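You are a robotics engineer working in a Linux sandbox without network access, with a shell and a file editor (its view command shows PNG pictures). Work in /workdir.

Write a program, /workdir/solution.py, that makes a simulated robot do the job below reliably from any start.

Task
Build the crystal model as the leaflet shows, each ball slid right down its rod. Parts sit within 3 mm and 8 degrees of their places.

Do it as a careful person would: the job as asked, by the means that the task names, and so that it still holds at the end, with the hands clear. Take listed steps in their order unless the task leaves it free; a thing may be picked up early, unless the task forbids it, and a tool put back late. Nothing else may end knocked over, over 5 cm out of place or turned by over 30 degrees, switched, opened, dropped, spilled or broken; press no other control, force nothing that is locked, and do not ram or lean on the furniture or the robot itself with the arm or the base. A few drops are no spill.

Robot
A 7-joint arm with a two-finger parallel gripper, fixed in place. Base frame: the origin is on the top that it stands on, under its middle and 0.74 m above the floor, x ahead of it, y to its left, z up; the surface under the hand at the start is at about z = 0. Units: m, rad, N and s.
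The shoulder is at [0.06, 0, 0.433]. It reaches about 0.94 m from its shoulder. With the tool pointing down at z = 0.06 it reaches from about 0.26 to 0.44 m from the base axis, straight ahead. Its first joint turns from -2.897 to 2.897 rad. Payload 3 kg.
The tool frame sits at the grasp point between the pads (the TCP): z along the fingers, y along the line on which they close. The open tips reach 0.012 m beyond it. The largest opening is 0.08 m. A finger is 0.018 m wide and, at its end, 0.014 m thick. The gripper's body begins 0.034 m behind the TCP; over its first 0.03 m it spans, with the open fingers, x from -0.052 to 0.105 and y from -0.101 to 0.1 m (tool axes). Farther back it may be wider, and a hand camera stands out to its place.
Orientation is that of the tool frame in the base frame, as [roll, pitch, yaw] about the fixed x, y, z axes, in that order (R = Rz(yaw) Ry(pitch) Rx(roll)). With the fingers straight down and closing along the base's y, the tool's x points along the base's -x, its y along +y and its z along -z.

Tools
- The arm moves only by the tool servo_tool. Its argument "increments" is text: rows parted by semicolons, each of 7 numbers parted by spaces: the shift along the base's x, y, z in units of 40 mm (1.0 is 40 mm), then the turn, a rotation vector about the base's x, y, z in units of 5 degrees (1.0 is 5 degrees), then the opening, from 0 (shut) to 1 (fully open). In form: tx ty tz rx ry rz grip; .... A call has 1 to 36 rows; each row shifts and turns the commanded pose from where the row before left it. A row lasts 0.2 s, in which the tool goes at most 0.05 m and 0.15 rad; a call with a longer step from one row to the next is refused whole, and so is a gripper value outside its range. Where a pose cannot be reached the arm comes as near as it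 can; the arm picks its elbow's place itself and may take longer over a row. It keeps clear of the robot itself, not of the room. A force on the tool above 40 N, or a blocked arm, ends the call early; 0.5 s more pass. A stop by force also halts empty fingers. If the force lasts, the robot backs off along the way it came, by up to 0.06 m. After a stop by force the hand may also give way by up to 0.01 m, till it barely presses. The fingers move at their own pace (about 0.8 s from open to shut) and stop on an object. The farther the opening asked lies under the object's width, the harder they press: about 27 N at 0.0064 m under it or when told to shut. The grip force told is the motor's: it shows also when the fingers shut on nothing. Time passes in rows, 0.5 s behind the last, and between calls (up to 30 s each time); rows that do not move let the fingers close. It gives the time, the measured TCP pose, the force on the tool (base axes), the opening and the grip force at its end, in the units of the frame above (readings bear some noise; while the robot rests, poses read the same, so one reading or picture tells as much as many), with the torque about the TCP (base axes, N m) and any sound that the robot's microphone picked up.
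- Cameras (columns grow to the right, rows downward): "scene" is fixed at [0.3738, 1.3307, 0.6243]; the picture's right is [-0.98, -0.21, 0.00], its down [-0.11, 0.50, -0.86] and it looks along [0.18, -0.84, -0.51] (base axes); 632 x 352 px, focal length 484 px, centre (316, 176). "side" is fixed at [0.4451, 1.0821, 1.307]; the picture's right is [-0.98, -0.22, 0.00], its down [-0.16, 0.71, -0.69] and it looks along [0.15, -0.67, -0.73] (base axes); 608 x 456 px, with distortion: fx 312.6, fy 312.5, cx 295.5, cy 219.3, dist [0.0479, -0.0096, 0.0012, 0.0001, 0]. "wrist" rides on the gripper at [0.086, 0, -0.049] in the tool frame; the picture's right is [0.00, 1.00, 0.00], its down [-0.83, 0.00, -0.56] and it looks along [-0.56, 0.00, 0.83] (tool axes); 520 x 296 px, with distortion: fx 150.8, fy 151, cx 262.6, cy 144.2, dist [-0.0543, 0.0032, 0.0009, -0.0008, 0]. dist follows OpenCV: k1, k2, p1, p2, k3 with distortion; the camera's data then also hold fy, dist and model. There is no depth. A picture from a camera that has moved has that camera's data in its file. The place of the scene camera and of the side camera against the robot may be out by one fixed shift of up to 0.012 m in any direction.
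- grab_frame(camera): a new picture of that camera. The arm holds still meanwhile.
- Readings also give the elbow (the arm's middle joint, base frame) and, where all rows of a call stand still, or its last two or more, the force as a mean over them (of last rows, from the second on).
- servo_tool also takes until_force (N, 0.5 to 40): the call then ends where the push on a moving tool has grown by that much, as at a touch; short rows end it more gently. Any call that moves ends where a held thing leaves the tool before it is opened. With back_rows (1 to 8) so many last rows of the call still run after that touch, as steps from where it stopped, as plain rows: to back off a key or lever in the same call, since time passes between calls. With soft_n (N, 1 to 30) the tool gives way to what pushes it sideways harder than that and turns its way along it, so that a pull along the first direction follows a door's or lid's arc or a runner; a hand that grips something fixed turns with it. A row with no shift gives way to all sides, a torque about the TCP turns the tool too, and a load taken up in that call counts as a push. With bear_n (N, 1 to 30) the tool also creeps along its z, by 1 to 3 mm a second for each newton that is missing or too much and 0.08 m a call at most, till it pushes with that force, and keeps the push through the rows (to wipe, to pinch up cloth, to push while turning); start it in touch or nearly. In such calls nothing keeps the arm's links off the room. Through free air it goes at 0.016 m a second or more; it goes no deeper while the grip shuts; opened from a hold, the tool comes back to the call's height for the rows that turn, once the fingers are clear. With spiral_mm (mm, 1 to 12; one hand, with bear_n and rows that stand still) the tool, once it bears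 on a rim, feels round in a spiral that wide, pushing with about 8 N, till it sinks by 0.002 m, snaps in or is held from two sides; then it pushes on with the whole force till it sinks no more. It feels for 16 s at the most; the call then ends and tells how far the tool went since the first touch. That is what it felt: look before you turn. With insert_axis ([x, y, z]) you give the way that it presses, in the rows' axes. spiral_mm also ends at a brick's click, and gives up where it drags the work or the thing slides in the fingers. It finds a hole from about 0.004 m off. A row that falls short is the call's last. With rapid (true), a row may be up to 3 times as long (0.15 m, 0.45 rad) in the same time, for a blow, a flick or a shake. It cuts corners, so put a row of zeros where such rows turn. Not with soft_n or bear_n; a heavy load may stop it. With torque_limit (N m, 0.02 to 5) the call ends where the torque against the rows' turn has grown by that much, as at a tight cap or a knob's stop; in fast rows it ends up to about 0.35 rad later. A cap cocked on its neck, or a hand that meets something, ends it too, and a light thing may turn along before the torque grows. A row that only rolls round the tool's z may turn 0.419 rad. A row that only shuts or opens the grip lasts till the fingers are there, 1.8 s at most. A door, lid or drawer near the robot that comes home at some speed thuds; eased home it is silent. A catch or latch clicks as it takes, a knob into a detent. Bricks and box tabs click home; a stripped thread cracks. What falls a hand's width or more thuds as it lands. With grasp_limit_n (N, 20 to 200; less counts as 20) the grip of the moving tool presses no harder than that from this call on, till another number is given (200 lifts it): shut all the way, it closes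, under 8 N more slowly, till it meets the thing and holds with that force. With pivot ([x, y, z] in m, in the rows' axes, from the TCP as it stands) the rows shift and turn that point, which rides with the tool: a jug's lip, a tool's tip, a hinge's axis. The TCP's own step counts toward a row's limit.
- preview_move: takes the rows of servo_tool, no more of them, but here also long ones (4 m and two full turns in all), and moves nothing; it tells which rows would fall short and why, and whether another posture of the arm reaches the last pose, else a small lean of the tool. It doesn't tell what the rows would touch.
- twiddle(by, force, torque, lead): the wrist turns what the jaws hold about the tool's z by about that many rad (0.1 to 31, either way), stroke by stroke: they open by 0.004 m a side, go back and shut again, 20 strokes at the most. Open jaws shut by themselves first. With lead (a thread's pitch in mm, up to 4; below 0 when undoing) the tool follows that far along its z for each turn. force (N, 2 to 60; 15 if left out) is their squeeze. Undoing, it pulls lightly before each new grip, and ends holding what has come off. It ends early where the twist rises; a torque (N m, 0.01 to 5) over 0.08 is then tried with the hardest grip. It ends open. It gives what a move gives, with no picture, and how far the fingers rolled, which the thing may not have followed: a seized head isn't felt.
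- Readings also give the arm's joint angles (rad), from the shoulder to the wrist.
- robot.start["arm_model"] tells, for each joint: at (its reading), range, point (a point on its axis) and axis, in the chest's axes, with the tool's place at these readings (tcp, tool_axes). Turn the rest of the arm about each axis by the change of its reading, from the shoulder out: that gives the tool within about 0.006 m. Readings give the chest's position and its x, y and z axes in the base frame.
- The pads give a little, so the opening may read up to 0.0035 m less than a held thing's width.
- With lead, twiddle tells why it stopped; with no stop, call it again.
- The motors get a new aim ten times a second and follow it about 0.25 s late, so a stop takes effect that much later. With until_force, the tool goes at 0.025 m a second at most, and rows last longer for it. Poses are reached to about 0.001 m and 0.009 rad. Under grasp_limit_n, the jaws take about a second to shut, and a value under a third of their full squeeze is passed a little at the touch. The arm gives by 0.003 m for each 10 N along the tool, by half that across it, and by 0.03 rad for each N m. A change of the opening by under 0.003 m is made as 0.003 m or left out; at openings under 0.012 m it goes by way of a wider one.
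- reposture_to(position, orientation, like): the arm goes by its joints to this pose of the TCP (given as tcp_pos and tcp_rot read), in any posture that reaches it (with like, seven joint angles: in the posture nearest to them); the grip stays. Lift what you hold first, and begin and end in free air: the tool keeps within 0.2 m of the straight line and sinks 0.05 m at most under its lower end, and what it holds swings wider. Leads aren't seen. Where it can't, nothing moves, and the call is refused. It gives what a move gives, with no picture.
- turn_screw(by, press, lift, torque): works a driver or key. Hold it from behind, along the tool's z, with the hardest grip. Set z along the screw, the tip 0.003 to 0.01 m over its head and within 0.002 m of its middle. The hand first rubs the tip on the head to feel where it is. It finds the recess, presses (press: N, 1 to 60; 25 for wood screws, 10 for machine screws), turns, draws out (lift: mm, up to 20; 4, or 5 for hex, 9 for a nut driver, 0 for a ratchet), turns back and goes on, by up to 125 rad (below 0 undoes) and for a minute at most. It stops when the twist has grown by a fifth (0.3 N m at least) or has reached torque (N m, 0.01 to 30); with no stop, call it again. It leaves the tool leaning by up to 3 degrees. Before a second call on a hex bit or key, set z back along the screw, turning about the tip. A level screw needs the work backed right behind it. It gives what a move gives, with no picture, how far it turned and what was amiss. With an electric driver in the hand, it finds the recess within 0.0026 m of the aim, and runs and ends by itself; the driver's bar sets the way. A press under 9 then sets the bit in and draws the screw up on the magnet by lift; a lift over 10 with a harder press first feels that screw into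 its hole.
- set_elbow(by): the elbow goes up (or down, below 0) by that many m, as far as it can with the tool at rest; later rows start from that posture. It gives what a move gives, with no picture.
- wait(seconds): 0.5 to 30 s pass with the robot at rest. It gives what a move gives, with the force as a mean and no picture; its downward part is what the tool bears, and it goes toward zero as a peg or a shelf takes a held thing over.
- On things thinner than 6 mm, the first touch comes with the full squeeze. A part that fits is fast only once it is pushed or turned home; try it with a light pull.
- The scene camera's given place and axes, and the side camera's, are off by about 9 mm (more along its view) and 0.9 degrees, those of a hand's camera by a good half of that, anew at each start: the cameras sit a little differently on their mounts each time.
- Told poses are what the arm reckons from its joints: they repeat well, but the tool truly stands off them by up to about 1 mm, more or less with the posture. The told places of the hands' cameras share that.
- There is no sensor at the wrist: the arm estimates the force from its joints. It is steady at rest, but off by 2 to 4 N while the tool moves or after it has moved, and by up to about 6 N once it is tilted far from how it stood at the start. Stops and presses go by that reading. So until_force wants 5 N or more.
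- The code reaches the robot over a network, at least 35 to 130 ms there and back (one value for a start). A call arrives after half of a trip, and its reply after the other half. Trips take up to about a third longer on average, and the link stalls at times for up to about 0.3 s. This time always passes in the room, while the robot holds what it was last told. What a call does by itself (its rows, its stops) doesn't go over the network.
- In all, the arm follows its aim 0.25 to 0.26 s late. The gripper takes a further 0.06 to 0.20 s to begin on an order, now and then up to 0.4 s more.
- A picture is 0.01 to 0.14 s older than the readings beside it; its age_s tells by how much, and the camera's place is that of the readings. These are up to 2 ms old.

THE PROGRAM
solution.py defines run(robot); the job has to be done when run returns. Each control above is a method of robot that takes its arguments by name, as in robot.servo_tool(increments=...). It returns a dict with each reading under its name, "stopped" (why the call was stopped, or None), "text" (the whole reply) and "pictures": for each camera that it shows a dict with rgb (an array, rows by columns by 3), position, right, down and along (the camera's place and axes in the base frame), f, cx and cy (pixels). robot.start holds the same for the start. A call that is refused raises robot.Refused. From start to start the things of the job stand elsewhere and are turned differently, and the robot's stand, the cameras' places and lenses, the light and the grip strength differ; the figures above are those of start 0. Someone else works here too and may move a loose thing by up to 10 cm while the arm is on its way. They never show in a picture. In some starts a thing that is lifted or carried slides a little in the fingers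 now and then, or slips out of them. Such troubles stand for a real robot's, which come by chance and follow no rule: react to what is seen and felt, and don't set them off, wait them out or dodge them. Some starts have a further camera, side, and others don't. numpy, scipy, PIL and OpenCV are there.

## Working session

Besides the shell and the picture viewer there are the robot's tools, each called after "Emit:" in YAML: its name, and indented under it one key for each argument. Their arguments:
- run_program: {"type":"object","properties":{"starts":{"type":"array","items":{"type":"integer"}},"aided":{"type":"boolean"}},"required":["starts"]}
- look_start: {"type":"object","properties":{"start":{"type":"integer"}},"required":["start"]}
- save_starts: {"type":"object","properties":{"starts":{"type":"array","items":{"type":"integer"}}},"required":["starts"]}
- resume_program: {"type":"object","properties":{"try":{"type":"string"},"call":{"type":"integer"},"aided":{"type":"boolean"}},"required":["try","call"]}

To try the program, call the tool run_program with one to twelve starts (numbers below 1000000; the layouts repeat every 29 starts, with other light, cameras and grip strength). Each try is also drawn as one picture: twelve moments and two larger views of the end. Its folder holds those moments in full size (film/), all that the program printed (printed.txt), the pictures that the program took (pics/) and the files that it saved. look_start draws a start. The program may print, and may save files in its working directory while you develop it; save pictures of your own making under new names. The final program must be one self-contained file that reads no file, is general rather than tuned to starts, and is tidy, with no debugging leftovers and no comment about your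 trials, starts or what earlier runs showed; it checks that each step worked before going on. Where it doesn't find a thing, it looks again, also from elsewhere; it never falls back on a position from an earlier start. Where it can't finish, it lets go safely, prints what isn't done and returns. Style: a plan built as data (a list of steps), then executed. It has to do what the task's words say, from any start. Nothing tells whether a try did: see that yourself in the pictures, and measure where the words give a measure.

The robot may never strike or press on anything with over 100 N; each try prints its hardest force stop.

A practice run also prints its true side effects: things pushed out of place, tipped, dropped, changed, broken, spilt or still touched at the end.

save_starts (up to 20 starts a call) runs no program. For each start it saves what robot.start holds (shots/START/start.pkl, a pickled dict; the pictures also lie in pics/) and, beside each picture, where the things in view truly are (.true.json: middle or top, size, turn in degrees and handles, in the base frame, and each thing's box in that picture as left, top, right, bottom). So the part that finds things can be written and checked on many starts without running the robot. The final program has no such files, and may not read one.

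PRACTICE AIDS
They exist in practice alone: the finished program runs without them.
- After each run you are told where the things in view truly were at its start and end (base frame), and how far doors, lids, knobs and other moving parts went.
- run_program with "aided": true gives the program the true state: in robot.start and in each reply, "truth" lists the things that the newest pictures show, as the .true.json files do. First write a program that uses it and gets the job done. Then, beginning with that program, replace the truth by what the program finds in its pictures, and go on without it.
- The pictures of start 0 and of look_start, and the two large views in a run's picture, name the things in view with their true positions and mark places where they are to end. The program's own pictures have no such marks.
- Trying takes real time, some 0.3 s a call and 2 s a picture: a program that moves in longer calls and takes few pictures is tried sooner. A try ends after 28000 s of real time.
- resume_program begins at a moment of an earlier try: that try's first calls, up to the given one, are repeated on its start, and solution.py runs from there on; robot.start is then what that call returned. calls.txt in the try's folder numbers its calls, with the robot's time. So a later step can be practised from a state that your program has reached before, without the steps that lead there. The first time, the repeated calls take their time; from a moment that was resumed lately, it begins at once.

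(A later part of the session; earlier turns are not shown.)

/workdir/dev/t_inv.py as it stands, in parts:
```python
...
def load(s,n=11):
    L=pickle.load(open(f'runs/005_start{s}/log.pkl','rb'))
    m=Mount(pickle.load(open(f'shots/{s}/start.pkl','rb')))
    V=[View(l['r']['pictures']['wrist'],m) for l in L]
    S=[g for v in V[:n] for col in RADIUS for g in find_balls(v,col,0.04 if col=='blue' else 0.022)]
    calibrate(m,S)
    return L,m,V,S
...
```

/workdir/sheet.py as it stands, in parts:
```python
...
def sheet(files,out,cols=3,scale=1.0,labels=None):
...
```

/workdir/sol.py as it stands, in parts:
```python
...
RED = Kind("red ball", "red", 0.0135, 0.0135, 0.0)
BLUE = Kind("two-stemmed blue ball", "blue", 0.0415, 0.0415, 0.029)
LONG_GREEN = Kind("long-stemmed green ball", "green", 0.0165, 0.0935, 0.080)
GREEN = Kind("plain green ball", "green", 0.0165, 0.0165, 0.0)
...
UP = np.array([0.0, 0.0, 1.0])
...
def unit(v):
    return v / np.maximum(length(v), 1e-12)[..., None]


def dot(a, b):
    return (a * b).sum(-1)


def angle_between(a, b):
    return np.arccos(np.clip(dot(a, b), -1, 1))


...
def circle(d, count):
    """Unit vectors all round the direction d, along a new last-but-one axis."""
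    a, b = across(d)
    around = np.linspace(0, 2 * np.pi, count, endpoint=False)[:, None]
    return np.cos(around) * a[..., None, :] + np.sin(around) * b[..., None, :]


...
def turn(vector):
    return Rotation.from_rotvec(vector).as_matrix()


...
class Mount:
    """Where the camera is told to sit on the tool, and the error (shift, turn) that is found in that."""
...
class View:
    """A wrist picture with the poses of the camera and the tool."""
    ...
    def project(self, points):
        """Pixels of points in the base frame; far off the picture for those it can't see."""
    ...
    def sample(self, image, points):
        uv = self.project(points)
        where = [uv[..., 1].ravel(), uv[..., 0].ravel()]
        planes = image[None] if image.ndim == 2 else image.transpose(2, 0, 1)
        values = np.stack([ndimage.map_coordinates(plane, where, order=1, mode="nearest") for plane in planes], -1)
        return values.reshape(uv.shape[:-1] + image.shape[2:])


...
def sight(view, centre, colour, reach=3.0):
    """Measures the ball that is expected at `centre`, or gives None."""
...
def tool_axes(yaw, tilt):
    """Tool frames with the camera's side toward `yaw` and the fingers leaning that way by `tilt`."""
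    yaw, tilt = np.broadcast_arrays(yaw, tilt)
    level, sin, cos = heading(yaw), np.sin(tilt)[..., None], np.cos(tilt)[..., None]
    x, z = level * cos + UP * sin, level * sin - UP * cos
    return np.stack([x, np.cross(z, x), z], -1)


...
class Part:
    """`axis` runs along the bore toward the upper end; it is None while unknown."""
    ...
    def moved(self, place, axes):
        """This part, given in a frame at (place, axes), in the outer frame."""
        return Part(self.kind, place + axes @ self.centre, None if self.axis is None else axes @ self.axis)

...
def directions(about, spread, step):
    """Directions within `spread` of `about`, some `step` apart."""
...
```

```bash
cd /workdir && grep -v -e '^   id' -e '^   support' runs/008_start2/notes.txt | sed 's/stopped in row.*/STOP/' | cut -c1-150 | tail -n +151 | grep -v -e '^   base' -e over | head -170; ls -l --time-style=full-iso runs/008_start2/ runs/008_start2/pics | sed -n '1,14p;$p'
```

```text
    got 0.028 [ 2.   0.6 -0.3] 
  rod 3 0.813
   no mouth 0.170
   held [2.2825 0.2854 4.0308] moved [ 1.956  -0.0535 -0.1178] lean [0.2 0. ] true err [-1.3  0.3  0.1] tilt 0 # 84
   held [2.3194 0.332  3.9104] moved [ 0.0369  0.0465 -0.1205] lean [ 0.1 -0.6] true err [-0.3 -0.4 -0.3] tilt 0 # 85
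    in [  0.6008   0.2118 -13.0795] [1.2 1.2 2. ] 
   held [2.6737 0.2788 3.7748] moved [ 0.3543 -0.0532 -0.1356] lean [ 0.4 -8.2] true err [-0.3  0.2  0.4] tilt 0 # 86
  seat 0 (array([-0.7402, -0.2773,  0.2961]), 0.8, 0.859375) true err [ 0.3  0.2 -0.4] tilt 0 # 87
pick long-stemmed green ball [ 0.7068 -0.2376  0.0241] r 0.689 room 3.145 tilt 15.000 t 477.900
  low [-0.6839 -0.2231  2.0255] [-1.2014 -1.0035  0.1866] [0.77, 0.81] # 89
    true err [0.1 0.2 1.7] tilt 0 axis [ 0.5906 -0.116 ]
    at [-0.1317  0.2393  0.4321] 
    got 0.012 [0.5 1.6 0. ] 
  rod 5 3.213
   held [-20.623    0.1559  81.9527] moved [0.0041 0.2008 1.2131] lean [0.3 0.2] true err [-0.2 -0.2 -0.5] tilt 1 # 90
   held [-20.5787   0.1412  81.8834] moved [ 0.0443 -0.0148 -0.0693] lean [0.6 5.9] true err [-3.8 -1.7 -0.3] tilt 1 # 91
    in [  0.5493  -0.6485 -15.6984] [0.8 0.2 1.3] STOP
   held [-20.5337  -0.0685  81.9942] moved [ 0.045  -0.2097  0.1108] lean [11.9  5.5] true err [ -2.6 -10.6  -1.7] tilt 6 # 92
    RETRY
   held [-20.5121  -0.5613  82.4157] moved [ 0.0216 -0.4927  0.4215] lean [-12.   -4.4] true err [-4.8 -2.5 -0.3] tilt 18 # 93
    in [  0.2251  -0.4157 -16.0547] [1.  0.1 1.8] STOP
   held [-20.1179  -0.5763  82.1576] moved [ 0.3942 -0.015  -0.2582] lean [12.4  5.1] true err [ -2.5 -10.9  -1.5] tilt 6 # 94
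    RETRY
   held [-19.8699  -0.5806  82.8669] moved [ 0.248  -0.0043  0.7093] lean [-12.7  -4.9] true err [-4.5 -2.1 -0.5] tilt 18 # 95
    in [ -0.0238   0.3676 -15.7632] [-0.2 -0.8  3. ] STOP
   held [-19.1822  -0.4767  82.3188] moved [ 0.6877  0.1039 -0.5481] lean [  0.5 -11.9] true err [ 2.5  2.  -0.7] tilt 6 # 96
    RETRY
   held [-18.3147  -0.3773  82.0802] moved [ 0.8675  0.0994 -0.2386] lean [ 0.4 11. ] true err [-3.6 -2.7 -0.7] tilt 5 # 97
    in [-0.8803  0.8697  1.1994] [-0.6 -0.2  0.7] STOP
   held [-18.6986  -0.0672  82.6459] moved [-0.3839  0.3101  0.5657] lean [14.7  3.4] true err [ -1.4 -12.3  -1.5] tilt 7 # 98
    RETRY
   held [-18.9303   0.0709  82.6813] moved [-0.2317  0.1382  0.0354] lean [-14.4  -3.2] true err [-4.7 -2.6 -0.7] tilt 19 # 99
    in [  0.1575  -0.6298 -17.3455] [0.4 1.2 0.7] STOP
   held [-18.7008  -0.237   82.4727] moved [ 0.2295 -0.308  -0.2087] lean [12.5  6. ] true err [ -2.8 -11.3  -1.2] tilt 6 # 100
    RETRY
   held [-18.9517  -0.3543  82.857 ] moved [-0.2509 -0.1173  0.3843] lean [-12.3  -5.1] true err [-4.7 -1.6 -0.4] tilt 18 # 101
    in [  0.3958  -0.5015 -15.1165] [-1.  -0.6  2.6] STOP
   held [-18.6644  -0.2598  82.5814] moved [ 0.2873  0.0945 -0.2756] lean [  0.1 -12.3] true err [ 2.7  1.6 -1.3] tilt 7 # 102
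    RETRY
   held [-17.6876  -0.4051  82.1854] moved [ 0.9768 -0.1454 -0.3959] lean [ 0.7 11.2] true err [-3.9 -1.9 -0.1] tilt 5 # 103
    in [ -0.3184   0.3997 -15.0635] [2.9 0.7 1. ] STOP
   held [-17.8877  -0.3831  82.4352] moved [-0.2001  0.022   0.2497] lean [13.8  4.8] true err [ -1.4 -12.1  -1.4] tilt 6 # 104
    RETRY
   held [-18.1923  -0.4495  82.885 ] moved [-0.3046 -0.0664  0.4498] lean [-13.7  -4.1] true err [-3.7 -2.  -0.1] tilt 19 # 105
    in [-0.0819 -0.2925  0.4694] [0.2 1.2 2.2] STOP
   held [-17.9942   0.0297  82.6785] moved [ 0.1981  0.4792 -0.2066] lean [ 0.2 -0.9] true err [-3.6 -1.7  0.1] tilt 7 # 106
    RETRY
TROUBLE the part wouldn't go on its rod None 0.012 562.900 # 106
survey [-0.0003 -0.0059  0.0026  0.0051  0.0091 -0.0065] ['p', 'p', 'p', 'p', 'l', 'l?', 'l'] 2
  rod 8 2.802
   held [-17.8485   0.1855  82.2071] moved [ 0.1458  0.1558 -0.4714] lean [-0.  -0.1] true err [-2.6  4.3  0.1] tilt 6 # 115
   held [-17.9172   0.1934  82.282 ] moved [-0.0687  0.0079  0.075 ] lean [  0.2 -11.8] true err [ 0.9 -2.9 -0.1] tilt 6 # 116
    in [ -0.6517  -0.4516 -16.0016] [ 0.2 -1.1  2.8] STOP
   held [-17.9044   0.1982  82.4808] moved [0.0128 0.0048 0.1988] lean [-0.2 -0.2] true err [ 1.2 -3.   0.3] tilt 6 # 117
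    RETRY
   held [-17.8176   0.2277  82.4416] moved [ 0.0867  0.0294 -0.0392] lean [-0.2 -0.2] true err [ 1.6 -3.   0.1] tilt 6 # 118
    in [  0.1592   0.2391 -16.1441] [0.3 1.8 0.7] STOP
   held [-17.4043   0.4536  82.3837] moved [ 0.4133  0.2259 -0.0579] lean [-0.4 -0.4] true err [ 1.5 -3.3  0.8] tilt 6 # 119
    RETRY
   held [-17.3162   0.5117  82.3627] moved [ 0.0882  0.0581 -0.021 ] lean [-0.3 -0.3] true err [ 0.5 -3.   0.5] tilt 6 # 120
    in [  0.3063   0.6499 -16.0072] [ 0.5 -0.9  1.4] STOP
   held [-17.1991   0.5358  82.2811] moved [ 0.1171  0.0241 -0.0816] lean [-0.3 -0.4] true err [ 1.5 -3.3  0.5] tilt 6 # 121
    RETRY
   held [-17.2716   0.53    82.3772] moved [-0.0725 -0.0058  0.0961] lean [-0.4 -0.3] true err [ 0.6 -3.9 -0. ] tilt 6 # 122
    in [-0.1001  0.3181 -2.0907] [-0.2  0.5 -0.4] STOP
   held [-16.5628   0.7318  82.5557] moved [0.7088 0.2019 0.1784] lean [-0.9 -0.5] true err [ 0.8 -3.7  0.5] tilt 6 # 123
    RETRY
   held [-16.4714   0.6079  82.3671] moved [ 0.0913 -0.1239 -0.1885] lean [-0.2 11.3] true err [-3.   3.2 -0.6] tilt 6 # 124
    in [  0.6223  -1.0597 -16.6805] [2.8 0.  2.6] STOP
   held [-16.2442   0.1637  82.1522] moved [ 0.2273 -0.4442 -0.215 ] lean [  0.1 -11. ] true err [ 0.3 -3.8  0. ] tilt 6 # 125
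    RETRY
   held [-16.3041  -0.0295  82.4871] moved [-0.06   -0.1932  0.3349] lean [ 0.1 -0.5] true err [ 0.9 -3.1  0.7] tilt 6 # 126
    in [ -0.5483  -0.2026 -17.4126] [-0.1  0.4  0.8] STOP
   held [-16.1249   0.2762  82.6721] moved [0.1792 0.3057 0.1851] lean [-0.5 -1. ] true err [ 0.8 -3.3  0. ] tilt 5 # 127
  seat 0 (array([ 1.7353,  0.8353, -5.6297]), 0.6, 0.703125) true err [-0.4  0.6  0.4] tilt 0 # 128
pick long-stemmed green ball [ 0.6959 -0.1217  0.0239] r 0.647 room 3.039 tilt 15.000 t 652.300
  low [-0.8776 -0.5593  1.2879] [-1.1215 -1.1887 -0.0392] [0.78, 0.81] # 130
    true err [ 0.1 -0.3  0.7] tilt 0 axis [ 0.6347 -0.0514]
    at [0.1964 0.4297 0.1756] 
    got 0.013 [-0.5  1.6 -1.5] 
  rod 7 3.593
   held [-20.5573   0.5154  80.5189] moved [0.3433 0.4255 0.1172] lean [ 0.6 -0.2] true err [-0.8  1.   0.7] tilt 0 # 131
   held [-20.9852   0.516   80.9557] moved [-0.4279  0.0006  0.4367] lean [ 0.4 -0.1] true err [-1.2  0.3 -0.3] tilt 0 # 132
    in [  0.2134  -0.0489 -26.4204] [0.  1.9 2. ] 
   held [-21.0879   0.471   80.7624] moved [-0.1027 -0.045  -0.1932] lean [ 0.7 -0.2] true err [-0.3  0.7  0.4] tilt 0 # 133
  seat 0 (array([ 1.0233, -1.6884, -6.6401]), 0.4, 0.703125) true err [-0.7  0.8  0.2] tilt 0 # 134
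pick long-stemmed green ball [ 0.6905 -0.0637  0.0236] r 0.634 room 3.411 tilt 15.000 t 679.800
  low [-0.8301 -0.5087  1.5639] [-0.6578 -1.1802  0.2027] [0.78, 0.81] # 136
    true err [-0.4  0.8  0.7] tilt 0 axis [ 0.6278 -0.0919]
    at [0.1936 0.8353 0.2441] 
    got 0.013 [ 0.5  0.3 -0.7] 
  rod 5 3.199
   held [-21.7527   0.4142  80.6635] moved [-0.4353  0.7537  0.3003] lean [0.4 0.3] true err [-0.6 -0.2 -0.9] tilt 0 # 137
   held [-21.714    0.4089  80.6282] moved [ 0.0387 -0.0054 -0.0354] lean [-3.1 -5.2] true err [ 1.1  3.8 -0.8] tilt 0 # 138
    in [ 0.1681 -0.2357 -2.4322] [ 0.7 -0.3  1.5] STOP
   held [-21.1107   0.7366  80.5273] moved [ 0.6032  0.3278 -0.1008] lean [ 8.5 -9.6] true err [ 9.5  1.3 -0.9] tilt 5 # 139
    RETRY
   held [-21.1952   0.6833  80.6008] moved [-0.0845 -0.0534  0.0735] lean [-3.7 14.5] true err [-0.5 -0.8 -0.1] tilt 16 # 140
    in [ -0.6243  -0.3503 -25.9724] [ 2.  -1.3  1.4] 
   held [-19.863    1.0032  80.9426] moved [1.3322 0.3199 0.3418] lean [ 9.1 13.2] true err [ -4.6 -10.   -2.1] tilt 2 # 141
  seat 0 (array([-1.2825,  1.5904, -5.1169]), 0.9, 0.671875) true err [0.4 0.8 0.4] tilt 0 # 142
pick long-stemmed green ball [ 0.7009 -0.1802  0.0255] r 0.666 room 3.013 tilt 15.000 t 746.500
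  low [-0.4359  0.6262  0.6885] [-0.6311  0.0636 -0.6555] [0.77, 0.8] # 148
    true err [-8.8 -3.   0.6] tilt 0 axis [ 0.9367 -0.3573]
TROUBLE the fingers met something beside the long-stemmed green ball STOP
survey [-0.0003 -0.0059  0.0026  0.0051  0.0091 -0.0065] ['p', 'p', 'p', 'p', 'l'] 2
pick long-stemmed green ball [ 0.7011 -0.1799  0.0241] r 0.666 room 3.063 tilt 15.000 t 793.000
  low [-0.5573 -0.1133  1.5638] [-0.8145 -0.6557  0.3957] [0.77, 0.81] # 158
    true err [-0.5 -0.   1.2] tilt 0 axis [ 0.717  -0.1824]
    at [-0.2193  0.5783  0.3031] 
    got 0.012 [-1.2  0.3 -0.1] 
  rod 6 2.212
   held [-20.4782   0.3412  81.1443] moved [0.5397 0.1506 0.6398] lean [  9.6 -12.8] true err [-6.   9.2 -1.8] tilt 0 # 159
   held [-20.6811   0.2939  81.396 ] moved [-0.2029 -0.0473  0.2516] lean [-7.9 11.7] true err [-0.4  1.3  0.2] tilt 16 # 160
    in [  0.2809  -0.1375 -26.2749] [-0.1 -0.4  1.7] 
   held [-20.816    0.4252  81.4227] moved [-0.1349  0.1314  0.0268] lean [ 10.7 -12.3] true err [-5.7  9.5 -2.2] tilt 1 # 161
    RETRY
   held [-20.8924   0.3032  81.4963] moved [-0.0763 -0.122   0.0736] lean [-2.7 -0.4] true err [-6.4  9.1  1.4] tilt 17 # 162
    in [ 0.3353 -0.7565  1.184 ] [0.6 1.3 1.4] STOP
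   held [-20.8477   0.0603  81.4403] moved [ 0.0446 -0.2429 -0.0561] lean [-7.  12.4] true err [-0.4  0.8 -0.3] tilt 16 # 163
    RETRY
   held [-20.8907   0.1497  81.5527] moved [-0.0429  0.0893  0.1124] lean [  0.2 -16.3] true err [-11.2   4.2  -2.2] tilt 1 # 164
    in [ 0.3161 -0.4002  1.1814] [-0.1  1.5  2.1] STOP
   held [-20.7155   0.1341  81.3104] moved [ 0.1751 -0.0156 -0.2423] lean [4.2 2.4] true err [-8.4  6.9  0.9] tilt 17 # 165
    RETRY
   held [-20.7337   0.1725  81.2971] moved [-0.0182  0.0384 -0.0133] lean [-3.1 -2.1] true err [-11.1   5.4   0.9] tilt 15 # 166
    in [-0.4081  0.3992  1.4887] [1.  1.2 1.3] STOP
   held [-20.7673  -0.1695  81.2792] moved [-0.0336 -0.342  -0.0179] lean [-0.1 15.6] true err [-0.4  1.5  0.1] tilt 17 # 167
    RETRY
   held [-20.5701  -0.0361  81.0175] moved [ 0.1972  0.1335 -0.2617] lean [  2.5 -14.9] true err [-9.2  5.5 -1.7] tilt 1 # 168
    in [ 0.5609 -1.0647  1.1447] [0.8 1.1 1.3] STOP
   held [-20.624   -0.0034  81.0704] moved [-0.0539  0.0327  0.0528] lean [-0.2 -0.6] true err [-10.    5.    1.6] tilt 16 # 169
    RETRY
   held [-20.6609   0.0487  81.1017] moved [-0.0369  0.0521  0.0313] lean [1.6 1. ] true err [-8.4  7.   1.5] tilt 16 # 170
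    in [-0.4891  0.3398  2.1023] [1.2 0.8 3.5] STOP
   held [-20.549    0.0162  80.9102] moved [ 0.112  -0.0325 -0.1915] lean [-0.7 14.7] true err [-0.3  1.5  0.4] tilt 16 # 171
    RETRY
   held [-20.826    0.1084  81.147 ] moved [-0.2771  0.0922  0.2368] lean [  0.5 -15.8] true err [-11.    4.6  -1.2] tilt 1 # 172
    in [-0.1429 -0.2833  1.4556] [1.  1.2 2.6] STOP
   held [-20.6274   0.0431  80.8195] moved [ 0.1987 -0.0653 -0.3275] lean [ 0.8 15.9] true err [-0.3  1.6  0.2] tilt 17 # 173
    RETRY
   held [-20.7938   0.1239  81.0253] moved [-0.1664  0.0808  0.2058] lean [  1.5 -15.1] true err [-10.3   5.1  -1.8] tilt 1 # 174
    in [-0.9094 -0.0689  1.125 ] [0.3 0.2 1.8] STOP
   held [-20.7622  -0.2511  80.8914] moved [ 0.0316 -0.375  -0.1339] lean [3.3 2.5] true err [-8.9  7.   1.4] tilt 17 # 175
    RETRY
TROUBLE the part wouldn't go on its rod None 0.012 874.900 # 175
survey [-0.0003 -0.0059  0.0026  0.0051  0.0091 -0.0065] ['p', 'p', 'p', 'p'] 2
  rod 6 2.511
   held [-21.2353   0.2697  81.341 ] moved [-0.4731  0.5209  0.4496] lean [-2.9  7.7] true err [-4.1  2.4  0.2] tilt 15 # 184
   held [-21.1527   0.2808  81.2224] moved [ 0.0826  0.0111 -0.1186] lean [ -1.2 -10.8] true err [-11.    4.5  -1.1] tilt 6 # 185
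    in [ 0.2998 -0.3468  1.5778] [0.6 1.3 3.1] STOP
   held [-21.0439  -0.125   80.946 ] moved [ 0.1087 -0.4059 -0.2764] lean [-7.1 -9.6] true err [-18.4   3.8   0.7] tilt 17 # 186
    RETRY
   held [-21.095   -0.0279  80.8997] moved [-0.0511  0.0971 -0.0462] lean [ 5.7 -3.1] true err [-17.8   7.9   4.2] tilt 28 # 187
    in [0.6598 0.799  1.2417] [ 0.2 -0.4  1.9] STOP
   held [-21.1707  -0.3147  80.933 ] moved [-0.0757 -0.2868  0.0333] lean [ 7.1 11.8] true err [-10.    8.5   4.2] tilt 30 # 188
    RETRY
   held [-21.0741  -0.0663  80.8178] moved [ 0.0966  0.2484 -0.1152] lean [-3.2 11.9] true err [-3.6  2.4  1. ] tilt 19 # 189
    in [ -0.3055  -1.0409 -18.1171] [ 0.4 -0.2  1.4] STOP
   held [-21.2972   0.8039  80.924 ] moved [-0.223   0.8702  0.1062] lean [ -6.9 -16.3] true err [-15.5   1.7  -1.7] tilt 5 # 190
    RETRY
   held [-21.1599   0.9256  80.6483] moved [ 0.1373  0.1217 -0.2758] lean [-2.4 10.7] true err [-9.1 -2.2  2.4] tilt 22 # 191
    in [-0.3264  0.5113  1.5528] [ 1.4 -0.8  1.9] STOP
   held [-21.5603   0.2698  81.0678] moved [-0.4004 -0.6558  0.4195] lean [14.4 -3.3] true err [-8.5  7.9 -0.1] tilt 15 # 192
    RETRY
   held [-21.4337   0.2864  80.8477] moved [ 0.1266  0.0166 -0.2201] lean [-3.1 13.9] true err [-0.7  1.  -0.4] tilt 15 # 193
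    in [ -0.3453   0.498  -25.6935] [0.5 0.5 2. ] 
   held [-21.6654   0.3466  81.0986] moved [-0.2317  0.0602  0.251 ] lean [-1.2 -5.8] true err [-4.2  0.4 -0.9] tilt 0 # 194
  seat 0 (array([-1.3812, -2.8221, -6.3867]), 1.6, 0.765625) true err [0.3 1.9 0.1] tilt 0 # 195
pick plain green ball [ 0.7616 -0.1156  0.0242] r 0.711 room 1.912 tilt 15.000 t 957.500
runs/008_start2/:
total 1760
-rw-r--r-- 1 agent agent   17629 1970-01-01 00:00:00.000000000 +0000 calls.txt
drwxr-xr-x 2 agent agent    4096 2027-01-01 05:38:09.409431917 +0000 film
-rw-r--r-- 1 agent agent 1636002 1970-01-01 00:00:00.000000000 +0000 film.png
-rw-r--r-- 1 agent agent   40798 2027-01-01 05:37:35.257430284 +0000 notes.txt
drwxr-xr-x 2 agent agent   20480 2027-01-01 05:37:35.218641458 +0000 pics
-rw-r--r-- 1 agent agent     241 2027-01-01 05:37:36.075613535 +0000 printed.txt
-rw-r--r-- 1 agent agent   67644 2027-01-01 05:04:09.403387914 +0000 solution.py

runs/008_start2/pics:
total 52400
-rw-r--r-- 1 agent agent    191 1970-01-01 00:00:00.000000000 +0000 000_scene.json
-rw-r--r-- 1 agent agent 396820 1970-01-01 00:00:00.000000000 +0000 000_scene.png
-rw-r--r-- 1 agent agent 233108 1970-01-01 00:00:00.000000000 +0000 842_wrist.png
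```

```bash
cd /workdir && cat sheet.py && head -30 runs/008_start2/calls.txt && ls runs/008_start2/pics/*_wrist.png | wc -l && ls runs/008_start2/pics | head -12 && cat dev/t_inv.py | head -40
```

```text
import cv2,numpy as np,sys,os
def sheet(files,out,cols=3,scale=1.0,labels=None):
    ims=[cv2.imread(f) if isinstance(f,str) else f for f in files]
    ims=[cv2.resize(i,None,fx=scale,fy=scale,interpolation=cv2.INTER_CUBIC) for i in ims]
    h=max(i.shape[0] for i in ims); w=max(i.shape[1] for i in ims)
    rows=(len(ims)+cols-1)//cols
    S=np.zeros((rows*h,cols*w,3),np.uint8)
    for k,i in enumerate(ims):
        y,x=(k//cols)*h,(k%cols)*w
        S[y:y+i.shape[0],x:x+i.shape[1]]=i
        if labels: cv2.putText(S,str(labels[k]),(x+4,y+18),0,0.6,(0,255,255),2)
    cv2.imwrite(out,S)
1 1.7 s reposture_to
2 2.8 s wait
3 2.9 s grab_frame
4 4.7 s reposture_to
5 5.8 s wait
6 6.0 s grab_frame
7 8.5 s reposture_to
8 9.7 s wait
9 9.8 s grab_frame
10 12.7 s reposture_to
11 13.8 s wait
12 13.9 s grab_frame
13 16.2 s reposture_to
14 17.5 s wait
15 17.6 s grab_frame
16 20.5 s reposture_to
17 21.6 s wait
18 21.7 s grab_frame
19 25.6 s reposture_to
20 26.8 s wait
21 26.9 s grab_frame
22 28.3 s reposture_to
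23 29.4 s wait
24 29.5 s grab_frame
25 31.7 s reposture_to
26 32.9 s wait
27 33.0 s grab_frame
28 51.0 s reposture_to
29 52.1 s wait
30 52.2 s grab_frame
232
000_scene.json
000_scene.png
000_side.json
000_side.png
000_wrist.json
000_wrist.png
003_wrist.json
003_wrist.png
007_wrist.json
007_wrist.png
010_wrist.json
010_wrist.png
import sys,pickle,time;sys.path.insert(0,'.')
from sol import *
np.set_printoptions(precision=4,suppress=True,linewidth=160)
def truths(L):
    out={}
    for l in L:
      for t in l['r']['truth']:
        if t['name'].endswith('ball') or 'base' in t['name']:
            c=np.array(t['centre'])
            if 'long' in t['name']: c[2]-=0.0385
            out[tuple(t['centre'])]=(t['name'],c,t['tilt'],t['yaw'])
    return list(out.values())
def load(s,n=11):
    L=pickle.load(open(f'runs/005_start{s}/log.pkl','rb'))
    m=Mount(pickle.load(open(f'shots/{s}/start.pkl','rb')))
    V=[View(l['r']['pictures']['wrist'],m) for l in L]
    S=[g for v in V[:n] for col in RADIUS for g in find_balls(v,col,0.04 if col=='blue' else 0.022)]
    calibrate(m,S)
    return L,m,V,S
if __name__=='__main__':
  for s in (0,2,13,24,9,23):
    t0=time.time();L,m,V,S=load(s,8);T=truths(L)
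    G=group_sightings(S,0.008);E=[]
    print(s,m.error[:3]*1000,np.degrees(m.error[3:]),len(G),'t %.1f'%(time.time()-t0))
    import io,contextlib
    for g in G:
        c=triangulate(g);f=io.StringIO()
        with contextlib.redirect_stdout(f): p=identify(g[0].colour,c,V[:8])
        t=min(T,key=lambda t:length(t[1]-c));E.append(c-t[1])
        bad=length(c-t[1])>0.004 or t[0]!=p.kind.name or p.upright!=(t[2] in (0,180))
        if bad or not p.upright or s==0: print('  ','BAD' if bad else '',len(g),t[0],t[2],p.kind.name,f.getvalue().strip(),(c-t[1])*1000 if bad else '')
    print('  err',np.median(E,0)*1000,np.std(E,0)*1000)
```

```bash
cd /workdir && cat runs/008_start2/pics/003_wrist.json && cat > dev/rl.py <<'EOF'
import sys,glob,json,pickle,re;sys.path.insert(0,'/workdir')
import numpy as np,cv2
from sheet import sheet
def rundir(n,s=None): return sorted(glob.glob('/workdir/runs/%03d_start%s'%(n,'*' if s is None else s)))[0]
def files(d): return sorted(glob.glob(d+'/pics/*_wrist.png'),key=lambda f:int(f.split('/')[-1].split('_')[0]))
def pic(f):
    j=json.load(open(f[:-3]+'json'));j['rgb']=cv2.imread(f)[...,::-1].copy();return j
def crop(f,box,z):
    x0,y0,x1,y1=box
    return cv2.resize(cv2.imread(f)[y0:y1,x0:x1],None,fx=z,fy=z,interpolation=cv2.INTER_CUBIC)
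if __name__=='__main__':
    # rl.py RUN[:START] out zoom x0,y0,x1,y1 cols shots...
    a=sys.argv;d=rundir(*[int(v) for v in a[1].split(':')]);F=files(d)
    box=[int(v) for v in a[4].split(',')];ks=[int(v) for v in a[6:]]
    sheet([crop(F[k],box,float(a[3])) for k in ks],a[2],int(a[5]),1.0,ks)
EOF
python dev/rl.py 8 /tmp/a.png 3 200,100,325,280 4 12 13 36 43 18 19 90 91
```

```text
{"position": [0.396, 0.2412, 0.4684], "right": [-0.5798, 0.8147, 0.0033], "down": [0.6752, 0.4782, 0.5616], "along": [0.4559, 0.3279, -0.8274], "f": 150.8, "cx": 262.6, "cy": 144.2, "fy": 151.0, "dist": [-0.0543, 0.0032, 0.0009, -0.0008, 0], "model": "radial", "age_s": 0.022}
```

View /tmp/a.png

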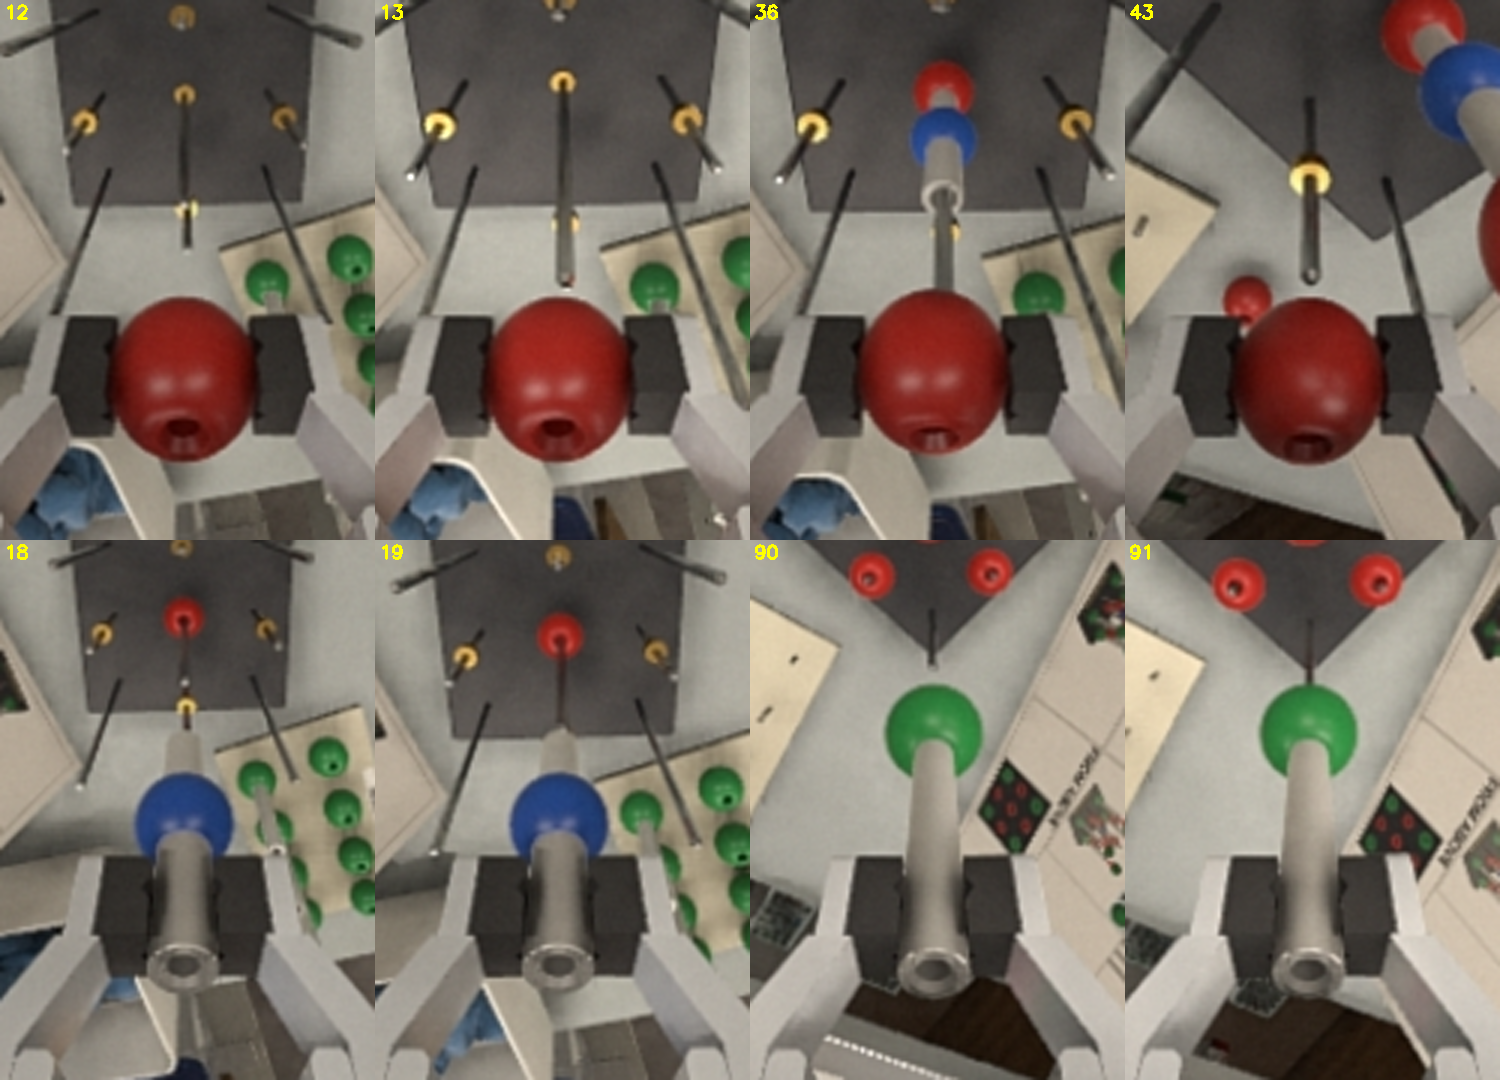

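```bash
cd /workdir && for d in runs/005_*; do ls -l --time-style=full-iso $d/solution.py $d/printed.txt $d/log.pkl | awk '{printf "%s %s  ", $7, $9}'; echo; tail -1 $d/calls.txt; done; python - <<'EOF'
import re,collections
L=[l.split() for l in open('/workdir/runs/008_start2/calls.txt')]
t=0;S=collections.Counter();N=collections.Counter()
for l in L:
    S[l[3]]+=float(l[1])-t;N[l[3]]+=1;t=float(l[1])
print(S,N)
EOF
python dev/rl.py 8 /tmp/a.png 1.4 0,0,520,296 2 47 52 53 76; nproc; free -g | head -2
```

```text
03:55:19.470486014 runs/005_start0/log.pkl  03:54:45.957135353 runs/005_start0/printed.txt  03:54:45.479839104 runs/005_start0/solution.py  
24 38.7 s grab_frame
03:55:41.343882298 runs/005_start13/log.pkl  03:55:06.884056519 runs/005_start13/printed.txt  03:55:06.615444039 runs/005_start13/solution.py  
24 39.6 s grab_frame
03:55:19.434226890 runs/005_start2/log.pkl  03:54:45.621541485 runs/005_start2/printed.txt  03:54:45.347585217 runs/005_start2/solution.py  
24 39.2 s grab_frame
03:55:18.713136919 runs/005_start23/log.pkl  03:54:46.741135391 runs/005_start23/printed.txt  03:54:46.470799201 runs/005_start23/solution.py  
24 37.4 s grab_frame
03:55:20.181358053 runs/005_start24/log.pkl  03:54:46.433745416 runs/005_start24/printed.txt  03:54:46.125097076 runs/005_start24/solution.py  
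24 38.5 s grab_frame
03:55:38.599299618 runs/005_start9/log.pkl  03:55:05.596332930 runs/005_start9/printed.txt  03:55:05.329572523 runs/005_start9/solution.py  
24 37.8 s grab_frame
Counter({'servo_tool': 649.0, 'reposture_to': 325.49999999999994, 'wait': 107.2999999999999, 'grab_frame': 27.5000000000001}) Counter({'servo_tool': 367, 'grab_frame': 231, 'wait': 95, 'reposture_to': 94})
2
               total        used        free      shared  buff/cache   available
Mem:               3           0           3           0           0           3
```

View /tmp/a.png

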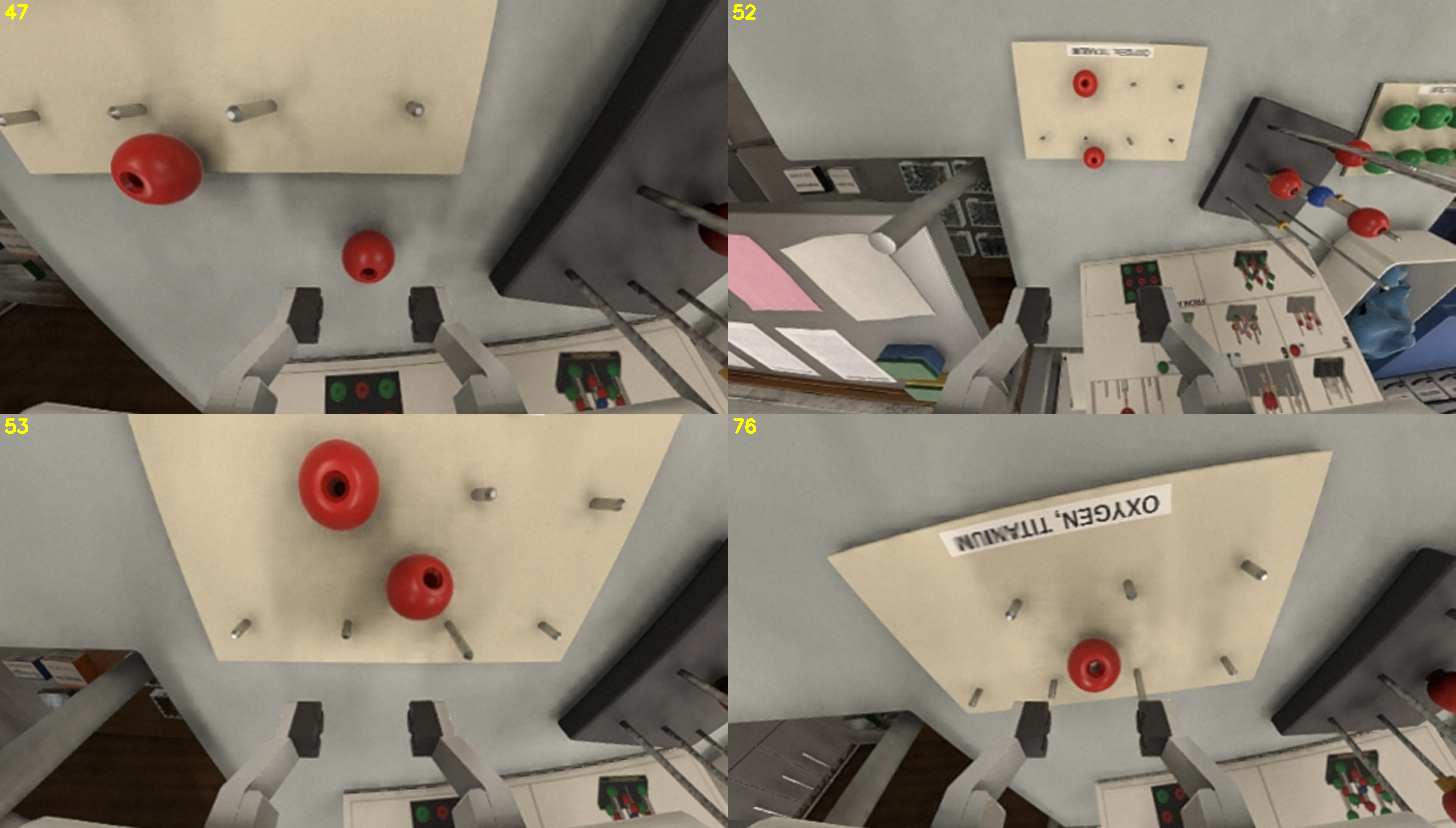

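```bash
cd /workdir
cat > dev/t_axis.py <<'EOF'
import sys;sys.path.insert(0,'dev')
from rl import *
import sol;from sol import *
sol.note=lambda *a:None
np.set_printoptions(precision=2,suppress=True,linewidth=160)
d=rundir(8);F=files(d)
m=Mount(pickle.load(open('shots/2/start.pkl','rb')));m.error=np.array([-0.0003,-0.0059,0.0026,0.0051,0.0091,-0.0065])
K={k.name:k for k in (RED,BLUE,GREEN,LONG_GREEN)}
H=[];kind=None
for l in open(d+'/notes.txt'):
    if l.startswith('pick') or l.startswith('shift'):
        kind=K[re.match(r'\w+ (.*?) \[',l)[1]];first=True
        t=re.search(r'tilt ([\d.]+)',l);tilt=float(t[1]) if t else None
    if l.startswith('   held') and tilt is not None:
        c=np.array(re.search(r'\[(.*?)\]',l)[1].split(),float)/1000;n=int(l.split('#')[1])
        if first or kind.stemmed: H.append((n,kind,c,UP@tool_axes(0.,np.radians(tilt))))
        first=False
def views():
    for n,kind,c,ax in H:
        v=View(pic(F[n]),m);p=Part(kind,c,ax).moved(v.tool_place,v.tool_axes)
        s=sight(v,p.centre,kind.colour)
        yield n,v,Part(kind,s.centre,p.axis)
if __name__=='__main__':
  ims=[];labs=[]
  for n,v,p in views():
    if p.kind.stemmed and n not in (18,90,131,137,159): continue
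    im=cv2.resize(cv2.imread(F[n]),None,fx=8,fy=8,interpolation=cv2.INTER_CUBIC)
    top=p.centre+p.kind.above*p.axis
    for r,s in ((0.003,0.0025*(not p.kind.stemmed)),(0.0063 if p.kind.stemmed else 0.0055,0)):
        for u in v.project(top-s*p.axis+r*circle(p.axis,24)): cv2.circle(im,tuple(np.round((u+.5)*8-.5).astype(int)),1,(0,255,255),-1)
    u=((v.project(top)+.5)*8).astype(int);ims.append(im[u[1]-130:u[1]+130,u[0]-150:u[0]+150]);labs.append(n)
  sheet(ims,'/tmp/a.png',5,1,labs)
EOF
python dev/t_axis.py
```

```text
(no output)
```

View /tmp/a.png

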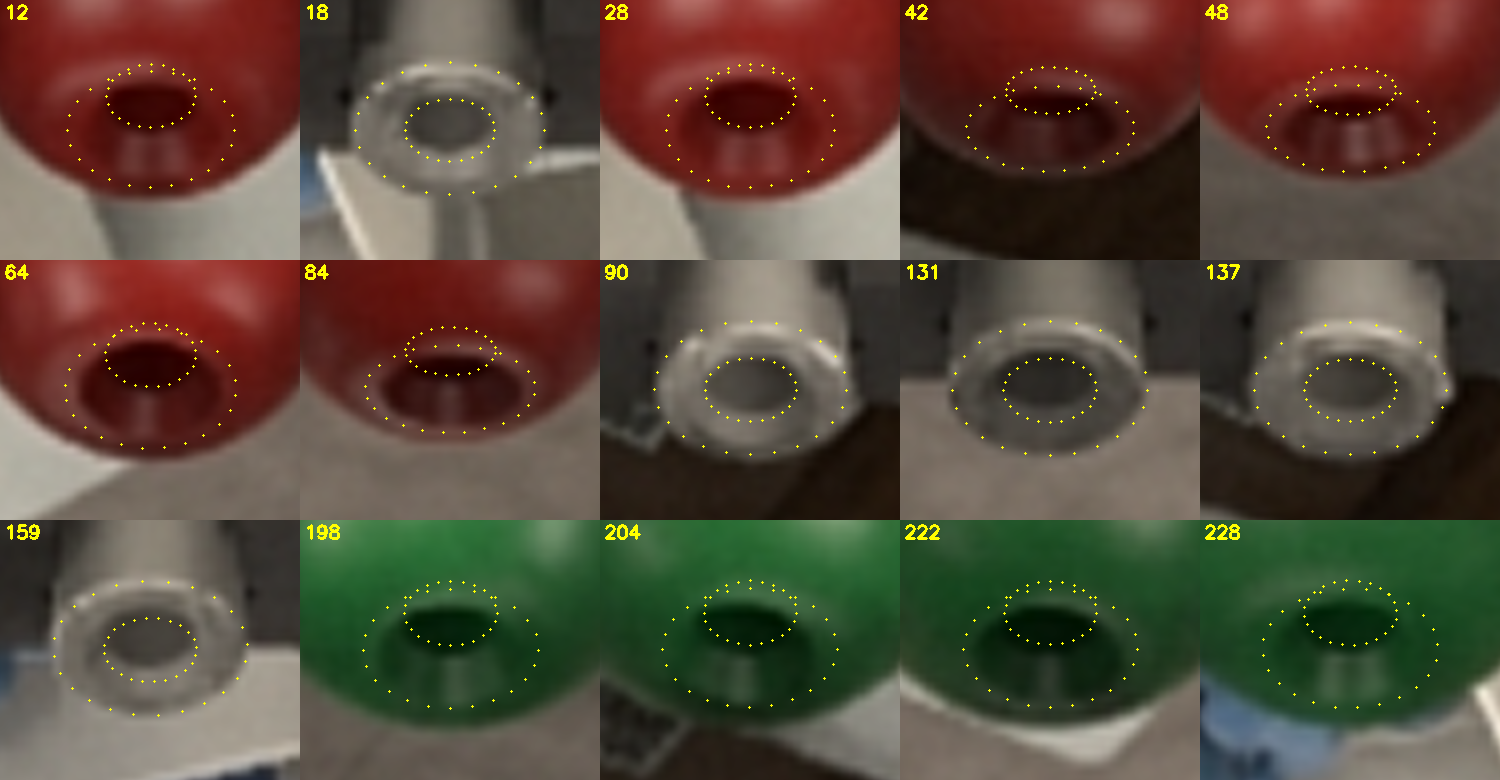

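```bash
cd /workdir && cat > dev/t_axis2.py <<'EOF'
import sys;sys.path.insert(0,'dev')
from t_axis import *
def score(view,kind,centre,axes,r=0.0046,w=0.0007):
    mouth=centre+kind.above*axes;ring=circle(axes,24)
    shade=np.log(view.light.sum(-1)+0.003)
    at=lambda r:view.sample(shade,mouth[:,None]+r*ring)
    if kind.stemmed:
        return np.minimum(np.abs(at(0.0069)-at(0.0057)),0.3).mean(1)+np.clip(at(0.005)-at(0.002),-0.3,0.3).mean(1)
    return np.clip(at(r+w)-at(r-w),-0.4,0.4).mean(1)
R={}
for n,v,p in views():
    if p.kind.stemmed:
        a=np.arange(-0.3,0.3,0.0002/p.kind.above);axes=turn(a[:,None]*v.tool_axes[:,1])@p.axis
        s=score(v,p.kind,p.centre,axes);k=np.argmax(s);far=np.abs(a-a[k])*p.kind.above>0.004
        R.setdefault(p.kind.name,[]).append((n,np.degrees(a[k]),s[k],s[far].max()))
    else:
      out=[]
      for r in (0.0043,0.0046,0.0049):
        axes=directions(p.axis,0.8,0.02);s=score(v,p.kind,p.centre,axes,r)
        s[dot(unit(v.place-p.centre-p.kind.above*axes),axes)<0.2]=0
        k=np.argmax(s);far=angle_between(axes,axes[k])>0.25
        e=unit(np.maximum(s-0.8*s.max(),0)*~far@axes)
        out+=[*np.degrees((e-p.axis)@v.tool_axes)[:2],s[k],s[far].max()]
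      print(n,p.kind.name[:5],np.array(out))
for k,r in R.items():
    r=np.array(r);print(k,len(r),'ang',np.percentile(r[:,1],[0,10,50,90,100]),'score',np.percentile(r[:,2],[0,50,100]),'ratio',np.percentile(r[:,3]/r[:,2],[50,90,100]))
print(np.array(R[LONG_GREEN.name])[::6,:2].T)
EOF
python dev/t_axis2.py
```

```text
12 red b [17.28 -0.16  0.23  0.22 17.39  0.01  0.21  0.19 -4.63  0.64  0.2   0.18]
28 red b [ 5.49 -1.08  0.25  0.23  2.8  -1.12  0.24  0.23 -1.52 -0.76  0.22  0.21]
42 red b [ 0.92  0.1   0.33  0.27  0.05  0.64  0.35  0.25 -0.51  0.69  0.34  0.22]
48 red b [ -2.77 -17.16   0.17   0.16  -3.82 -18.33   0.18   0.17  -2.01   0.74   0.21   0.18]
64 red b [ 0.3   0.46  0.32  0.27 -0.32 -0.27  0.31  0.25 -2.23  0.02  0.3   0.22]
84 red b [-0.59 -0.02  0.4   0.23 -1.53 -0.03  0.4   0.24 -2.34  0.16  0.4   0.23]
198 plain [  7.96  -7.17   0.2    0.19   7.88  -9.37   0.2    0.2  -14.84  20.31   0.22   0.2 ]
204 plain [-13.92  16.07   0.22   0.2  -12.5   19.11   0.23   0.2  -11.94  19.64   0.25   0.21]
222 plain [-2.02 -0.22  0.39  0.24 -2.4  -0.54  0.39  0.25 -2.73 -0.32  0.39  0.26]
228 plain [  3.06  -3.67   0.23   0.18 -13.77  22.92   0.19   0.19 -14.59  22.35   0.21   0.21]
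two-stemmed blue ball 3 ang [-0.35 -0.35 -0.35 -0.12 -0.07] score [0.57 0.58 0.58] ratio [0.45 0.6  0.64]
long-stemmed green ball 66 ang [-1.62 -0.83 -0.21  1.26  2.05] score [0.44 0.55 0.6 ] ratio [0.53 0.74 0.86]
[[ 90.    96.   102.   116.   122.   131.   140.   163.   169.   175.   189.  ]
 [ -0.15   0.46   0.83   1.56   0.95  -0.4   -0.15  -0.28  -0.4   -1.13  -1.62]]
```

```bash
cd /workdir && cat > dev/t_axis2.py <<'EOF'
import sys;sys.path.insert(0,'dev')
from t_axis import *
def score(view,kind,centre,axes,mode):
    mouth=centre+kind.above*axes;ring=circle(axes,24)
    shade=np.log(np.ptp(view.light,axis=-1)+0.002)
    at=lambda r:view.sample(shade,mouth[:,None]+r*ring)
    if mode==0: return np.clip(at(0.0053)-at(0.0039),-0.6,0.6).mean(1)
    if mode==1: return np.clip(at(0.0055)-at(0.0035),-1,1).mean(1)
    if mode==2: return np.percentile(at(0.0054)-at(0.0037),30,axis=1)+np.clip(at(0.0054)-at(0.0037),-0.6,0.6).mean(1)
L=[(n,v,p) for n,v,p in views() if not p.kind.stemmed]
for l in open(d+'/notes.txt'):
    if l.startswith('pick') or l.startswith('shift'):
        kind=K[re.match(r'\w+ (.*?) \[',l)[1]];c=np.array(re.search(r'\[(.*?)\]',l)[1].split(),float)
    if l.startswith('  low') and not kind.stemmed:
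        n=int(l.split('#')[1]);v=View(pic(F[n]),m);L.append((n,v,Part(kind,sight(v,c,kind.colour).centre,UP)))
ims=[]
for n,v,p in L:
      out=[]
      for r in (0,1,2):
        axes=directions(p.axis,0.8,0.02);s=score(v,p.kind,p.centre,axes,r)
        s[dot(unit(v.place-p.centre-p.kind.above*axes),axes)<0.2]=0
        k=np.argmax(s);far=angle_between(axes,axes[k])>0.25
        e=unit(np.maximum(s-0.8*s.max(),0)*~far@axes)
        out+=[*np.degrees((e-p.axis)@v.tool_axes)[:2],s[k],s[far].max()]
      print(n,p.kind.name[:5],np.array(out))
      u=v.project(p.centre).astype(int);sh=np.log(np.ptp(v.light,axis=-1)+0.002)[u[1]-35:u[1]+35,u[0]-35:u[0]+35]
      ims.append(cv2.cvtColor(np.clip((sh+5)*60,0,255).astype(np.uint8),cv2.COLOR_GRAY2BGR))
sheet(ims,'/tmp/a.png',7,3,[l[0] for l in L])
EOF
python dev/t_axis2.py
```

```text
12 red b [ 0.05  0.14  0.27  0.19  0.56 -0.12  0.43  0.29  1.47 -0.12  0.48  0.28]
28 red b [ 0.88 -0.85  0.34  0.21  1.39 -1.02  0.52  0.32  2.29 -0.79  0.65  0.31]
42 red b [0.79 0.46 0.34 0.16 1.28 0.35 0.53 0.22 1.67 1.5  0.57 0.3 ]
48 red b [-0.05  0.25  0.26  0.12  0.56 -0.02  0.39  0.18  1.79  0.05  0.3   0.18]
64 red b [ 0.36 -0.06  0.43  0.19  0.55 -0.07  0.67  0.31  1.36  0.2   0.99  0.35]
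84 red b [-1.01  0.31  0.57  0.23 -0.55  0.23  0.86  0.32 -0.43  0.39  1.33  0.48]
198 plain [-0.77 -0.17  0.3   0.17 -0.37 -0.32  0.46  0.27  0.45 -0.15  0.43  0.31]
204 plain [0.68 0.23 0.24 0.2  0.44 0.16 0.42 0.27 5.33 1.35 0.39 0.28]
222 plain [-1.91 -0.05  0.48  0.24 -1.4  -0.19  0.7   0.32 -1.39  0.31  0.97  0.39]
228 plain [ 0.04 -1.35  0.25  0.18  0.45 -1.56  0.42  0.26  2.26 -2.89  0.36  0.25]
11 red b [ 0.84 -0.71  0.59  0.25  0.62 -0.65  0.88  0.39  1.3  -0.89  1.29  0.29]
27 red b [1.39 0.39 0.58 0.27 1.63 0.42 0.93 0.42 1.91 0.89 1.42 0.36]
41 red b [ 0.94 -1.15  0.55  0.26  0.82 -1.07  0.86  0.42  1.19 -1.5   1.24  0.34]
47 red b [ 1.07 -0.03  0.49  0.22  0.88  0.02  0.74  0.35  2.02  0.23  1.08  0.27]
63 red b [0.77 0.94 0.6  0.29 1.   1.15 0.97 0.45 1.31 1.45 1.47 0.4 ]
76 red b [36.43  3.09  0.59  0.3  36.11  2.74  0.87  0.42 36.55  3.03  1.32  0.54]
83 red b [1.28 0.35 0.5  0.24 1.   0.42 0.74 0.38 2.32 0.54 1.11 0.29]
197 plain [-0.11 -0.78  0.6   0.23  0.14 -0.78  0.96  0.35  0.33 -0.84  1.42  0.26]
203 plain [-0.15 -0.7   0.6   0.25  0.08 -0.84  0.98  0.37  0.31 -0.79  1.53  0.27]
221 plain [-0.49 -0.48  0.6   0.24 -0.16 -0.49  1.    0.37  0.09 -0.56  1.52  0.26]
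227 plain [-0.28 -0.51  0.6   0.21 -0.05 -0.54  1.    0.31  0.27 -0.63  1.54  0.22]
```

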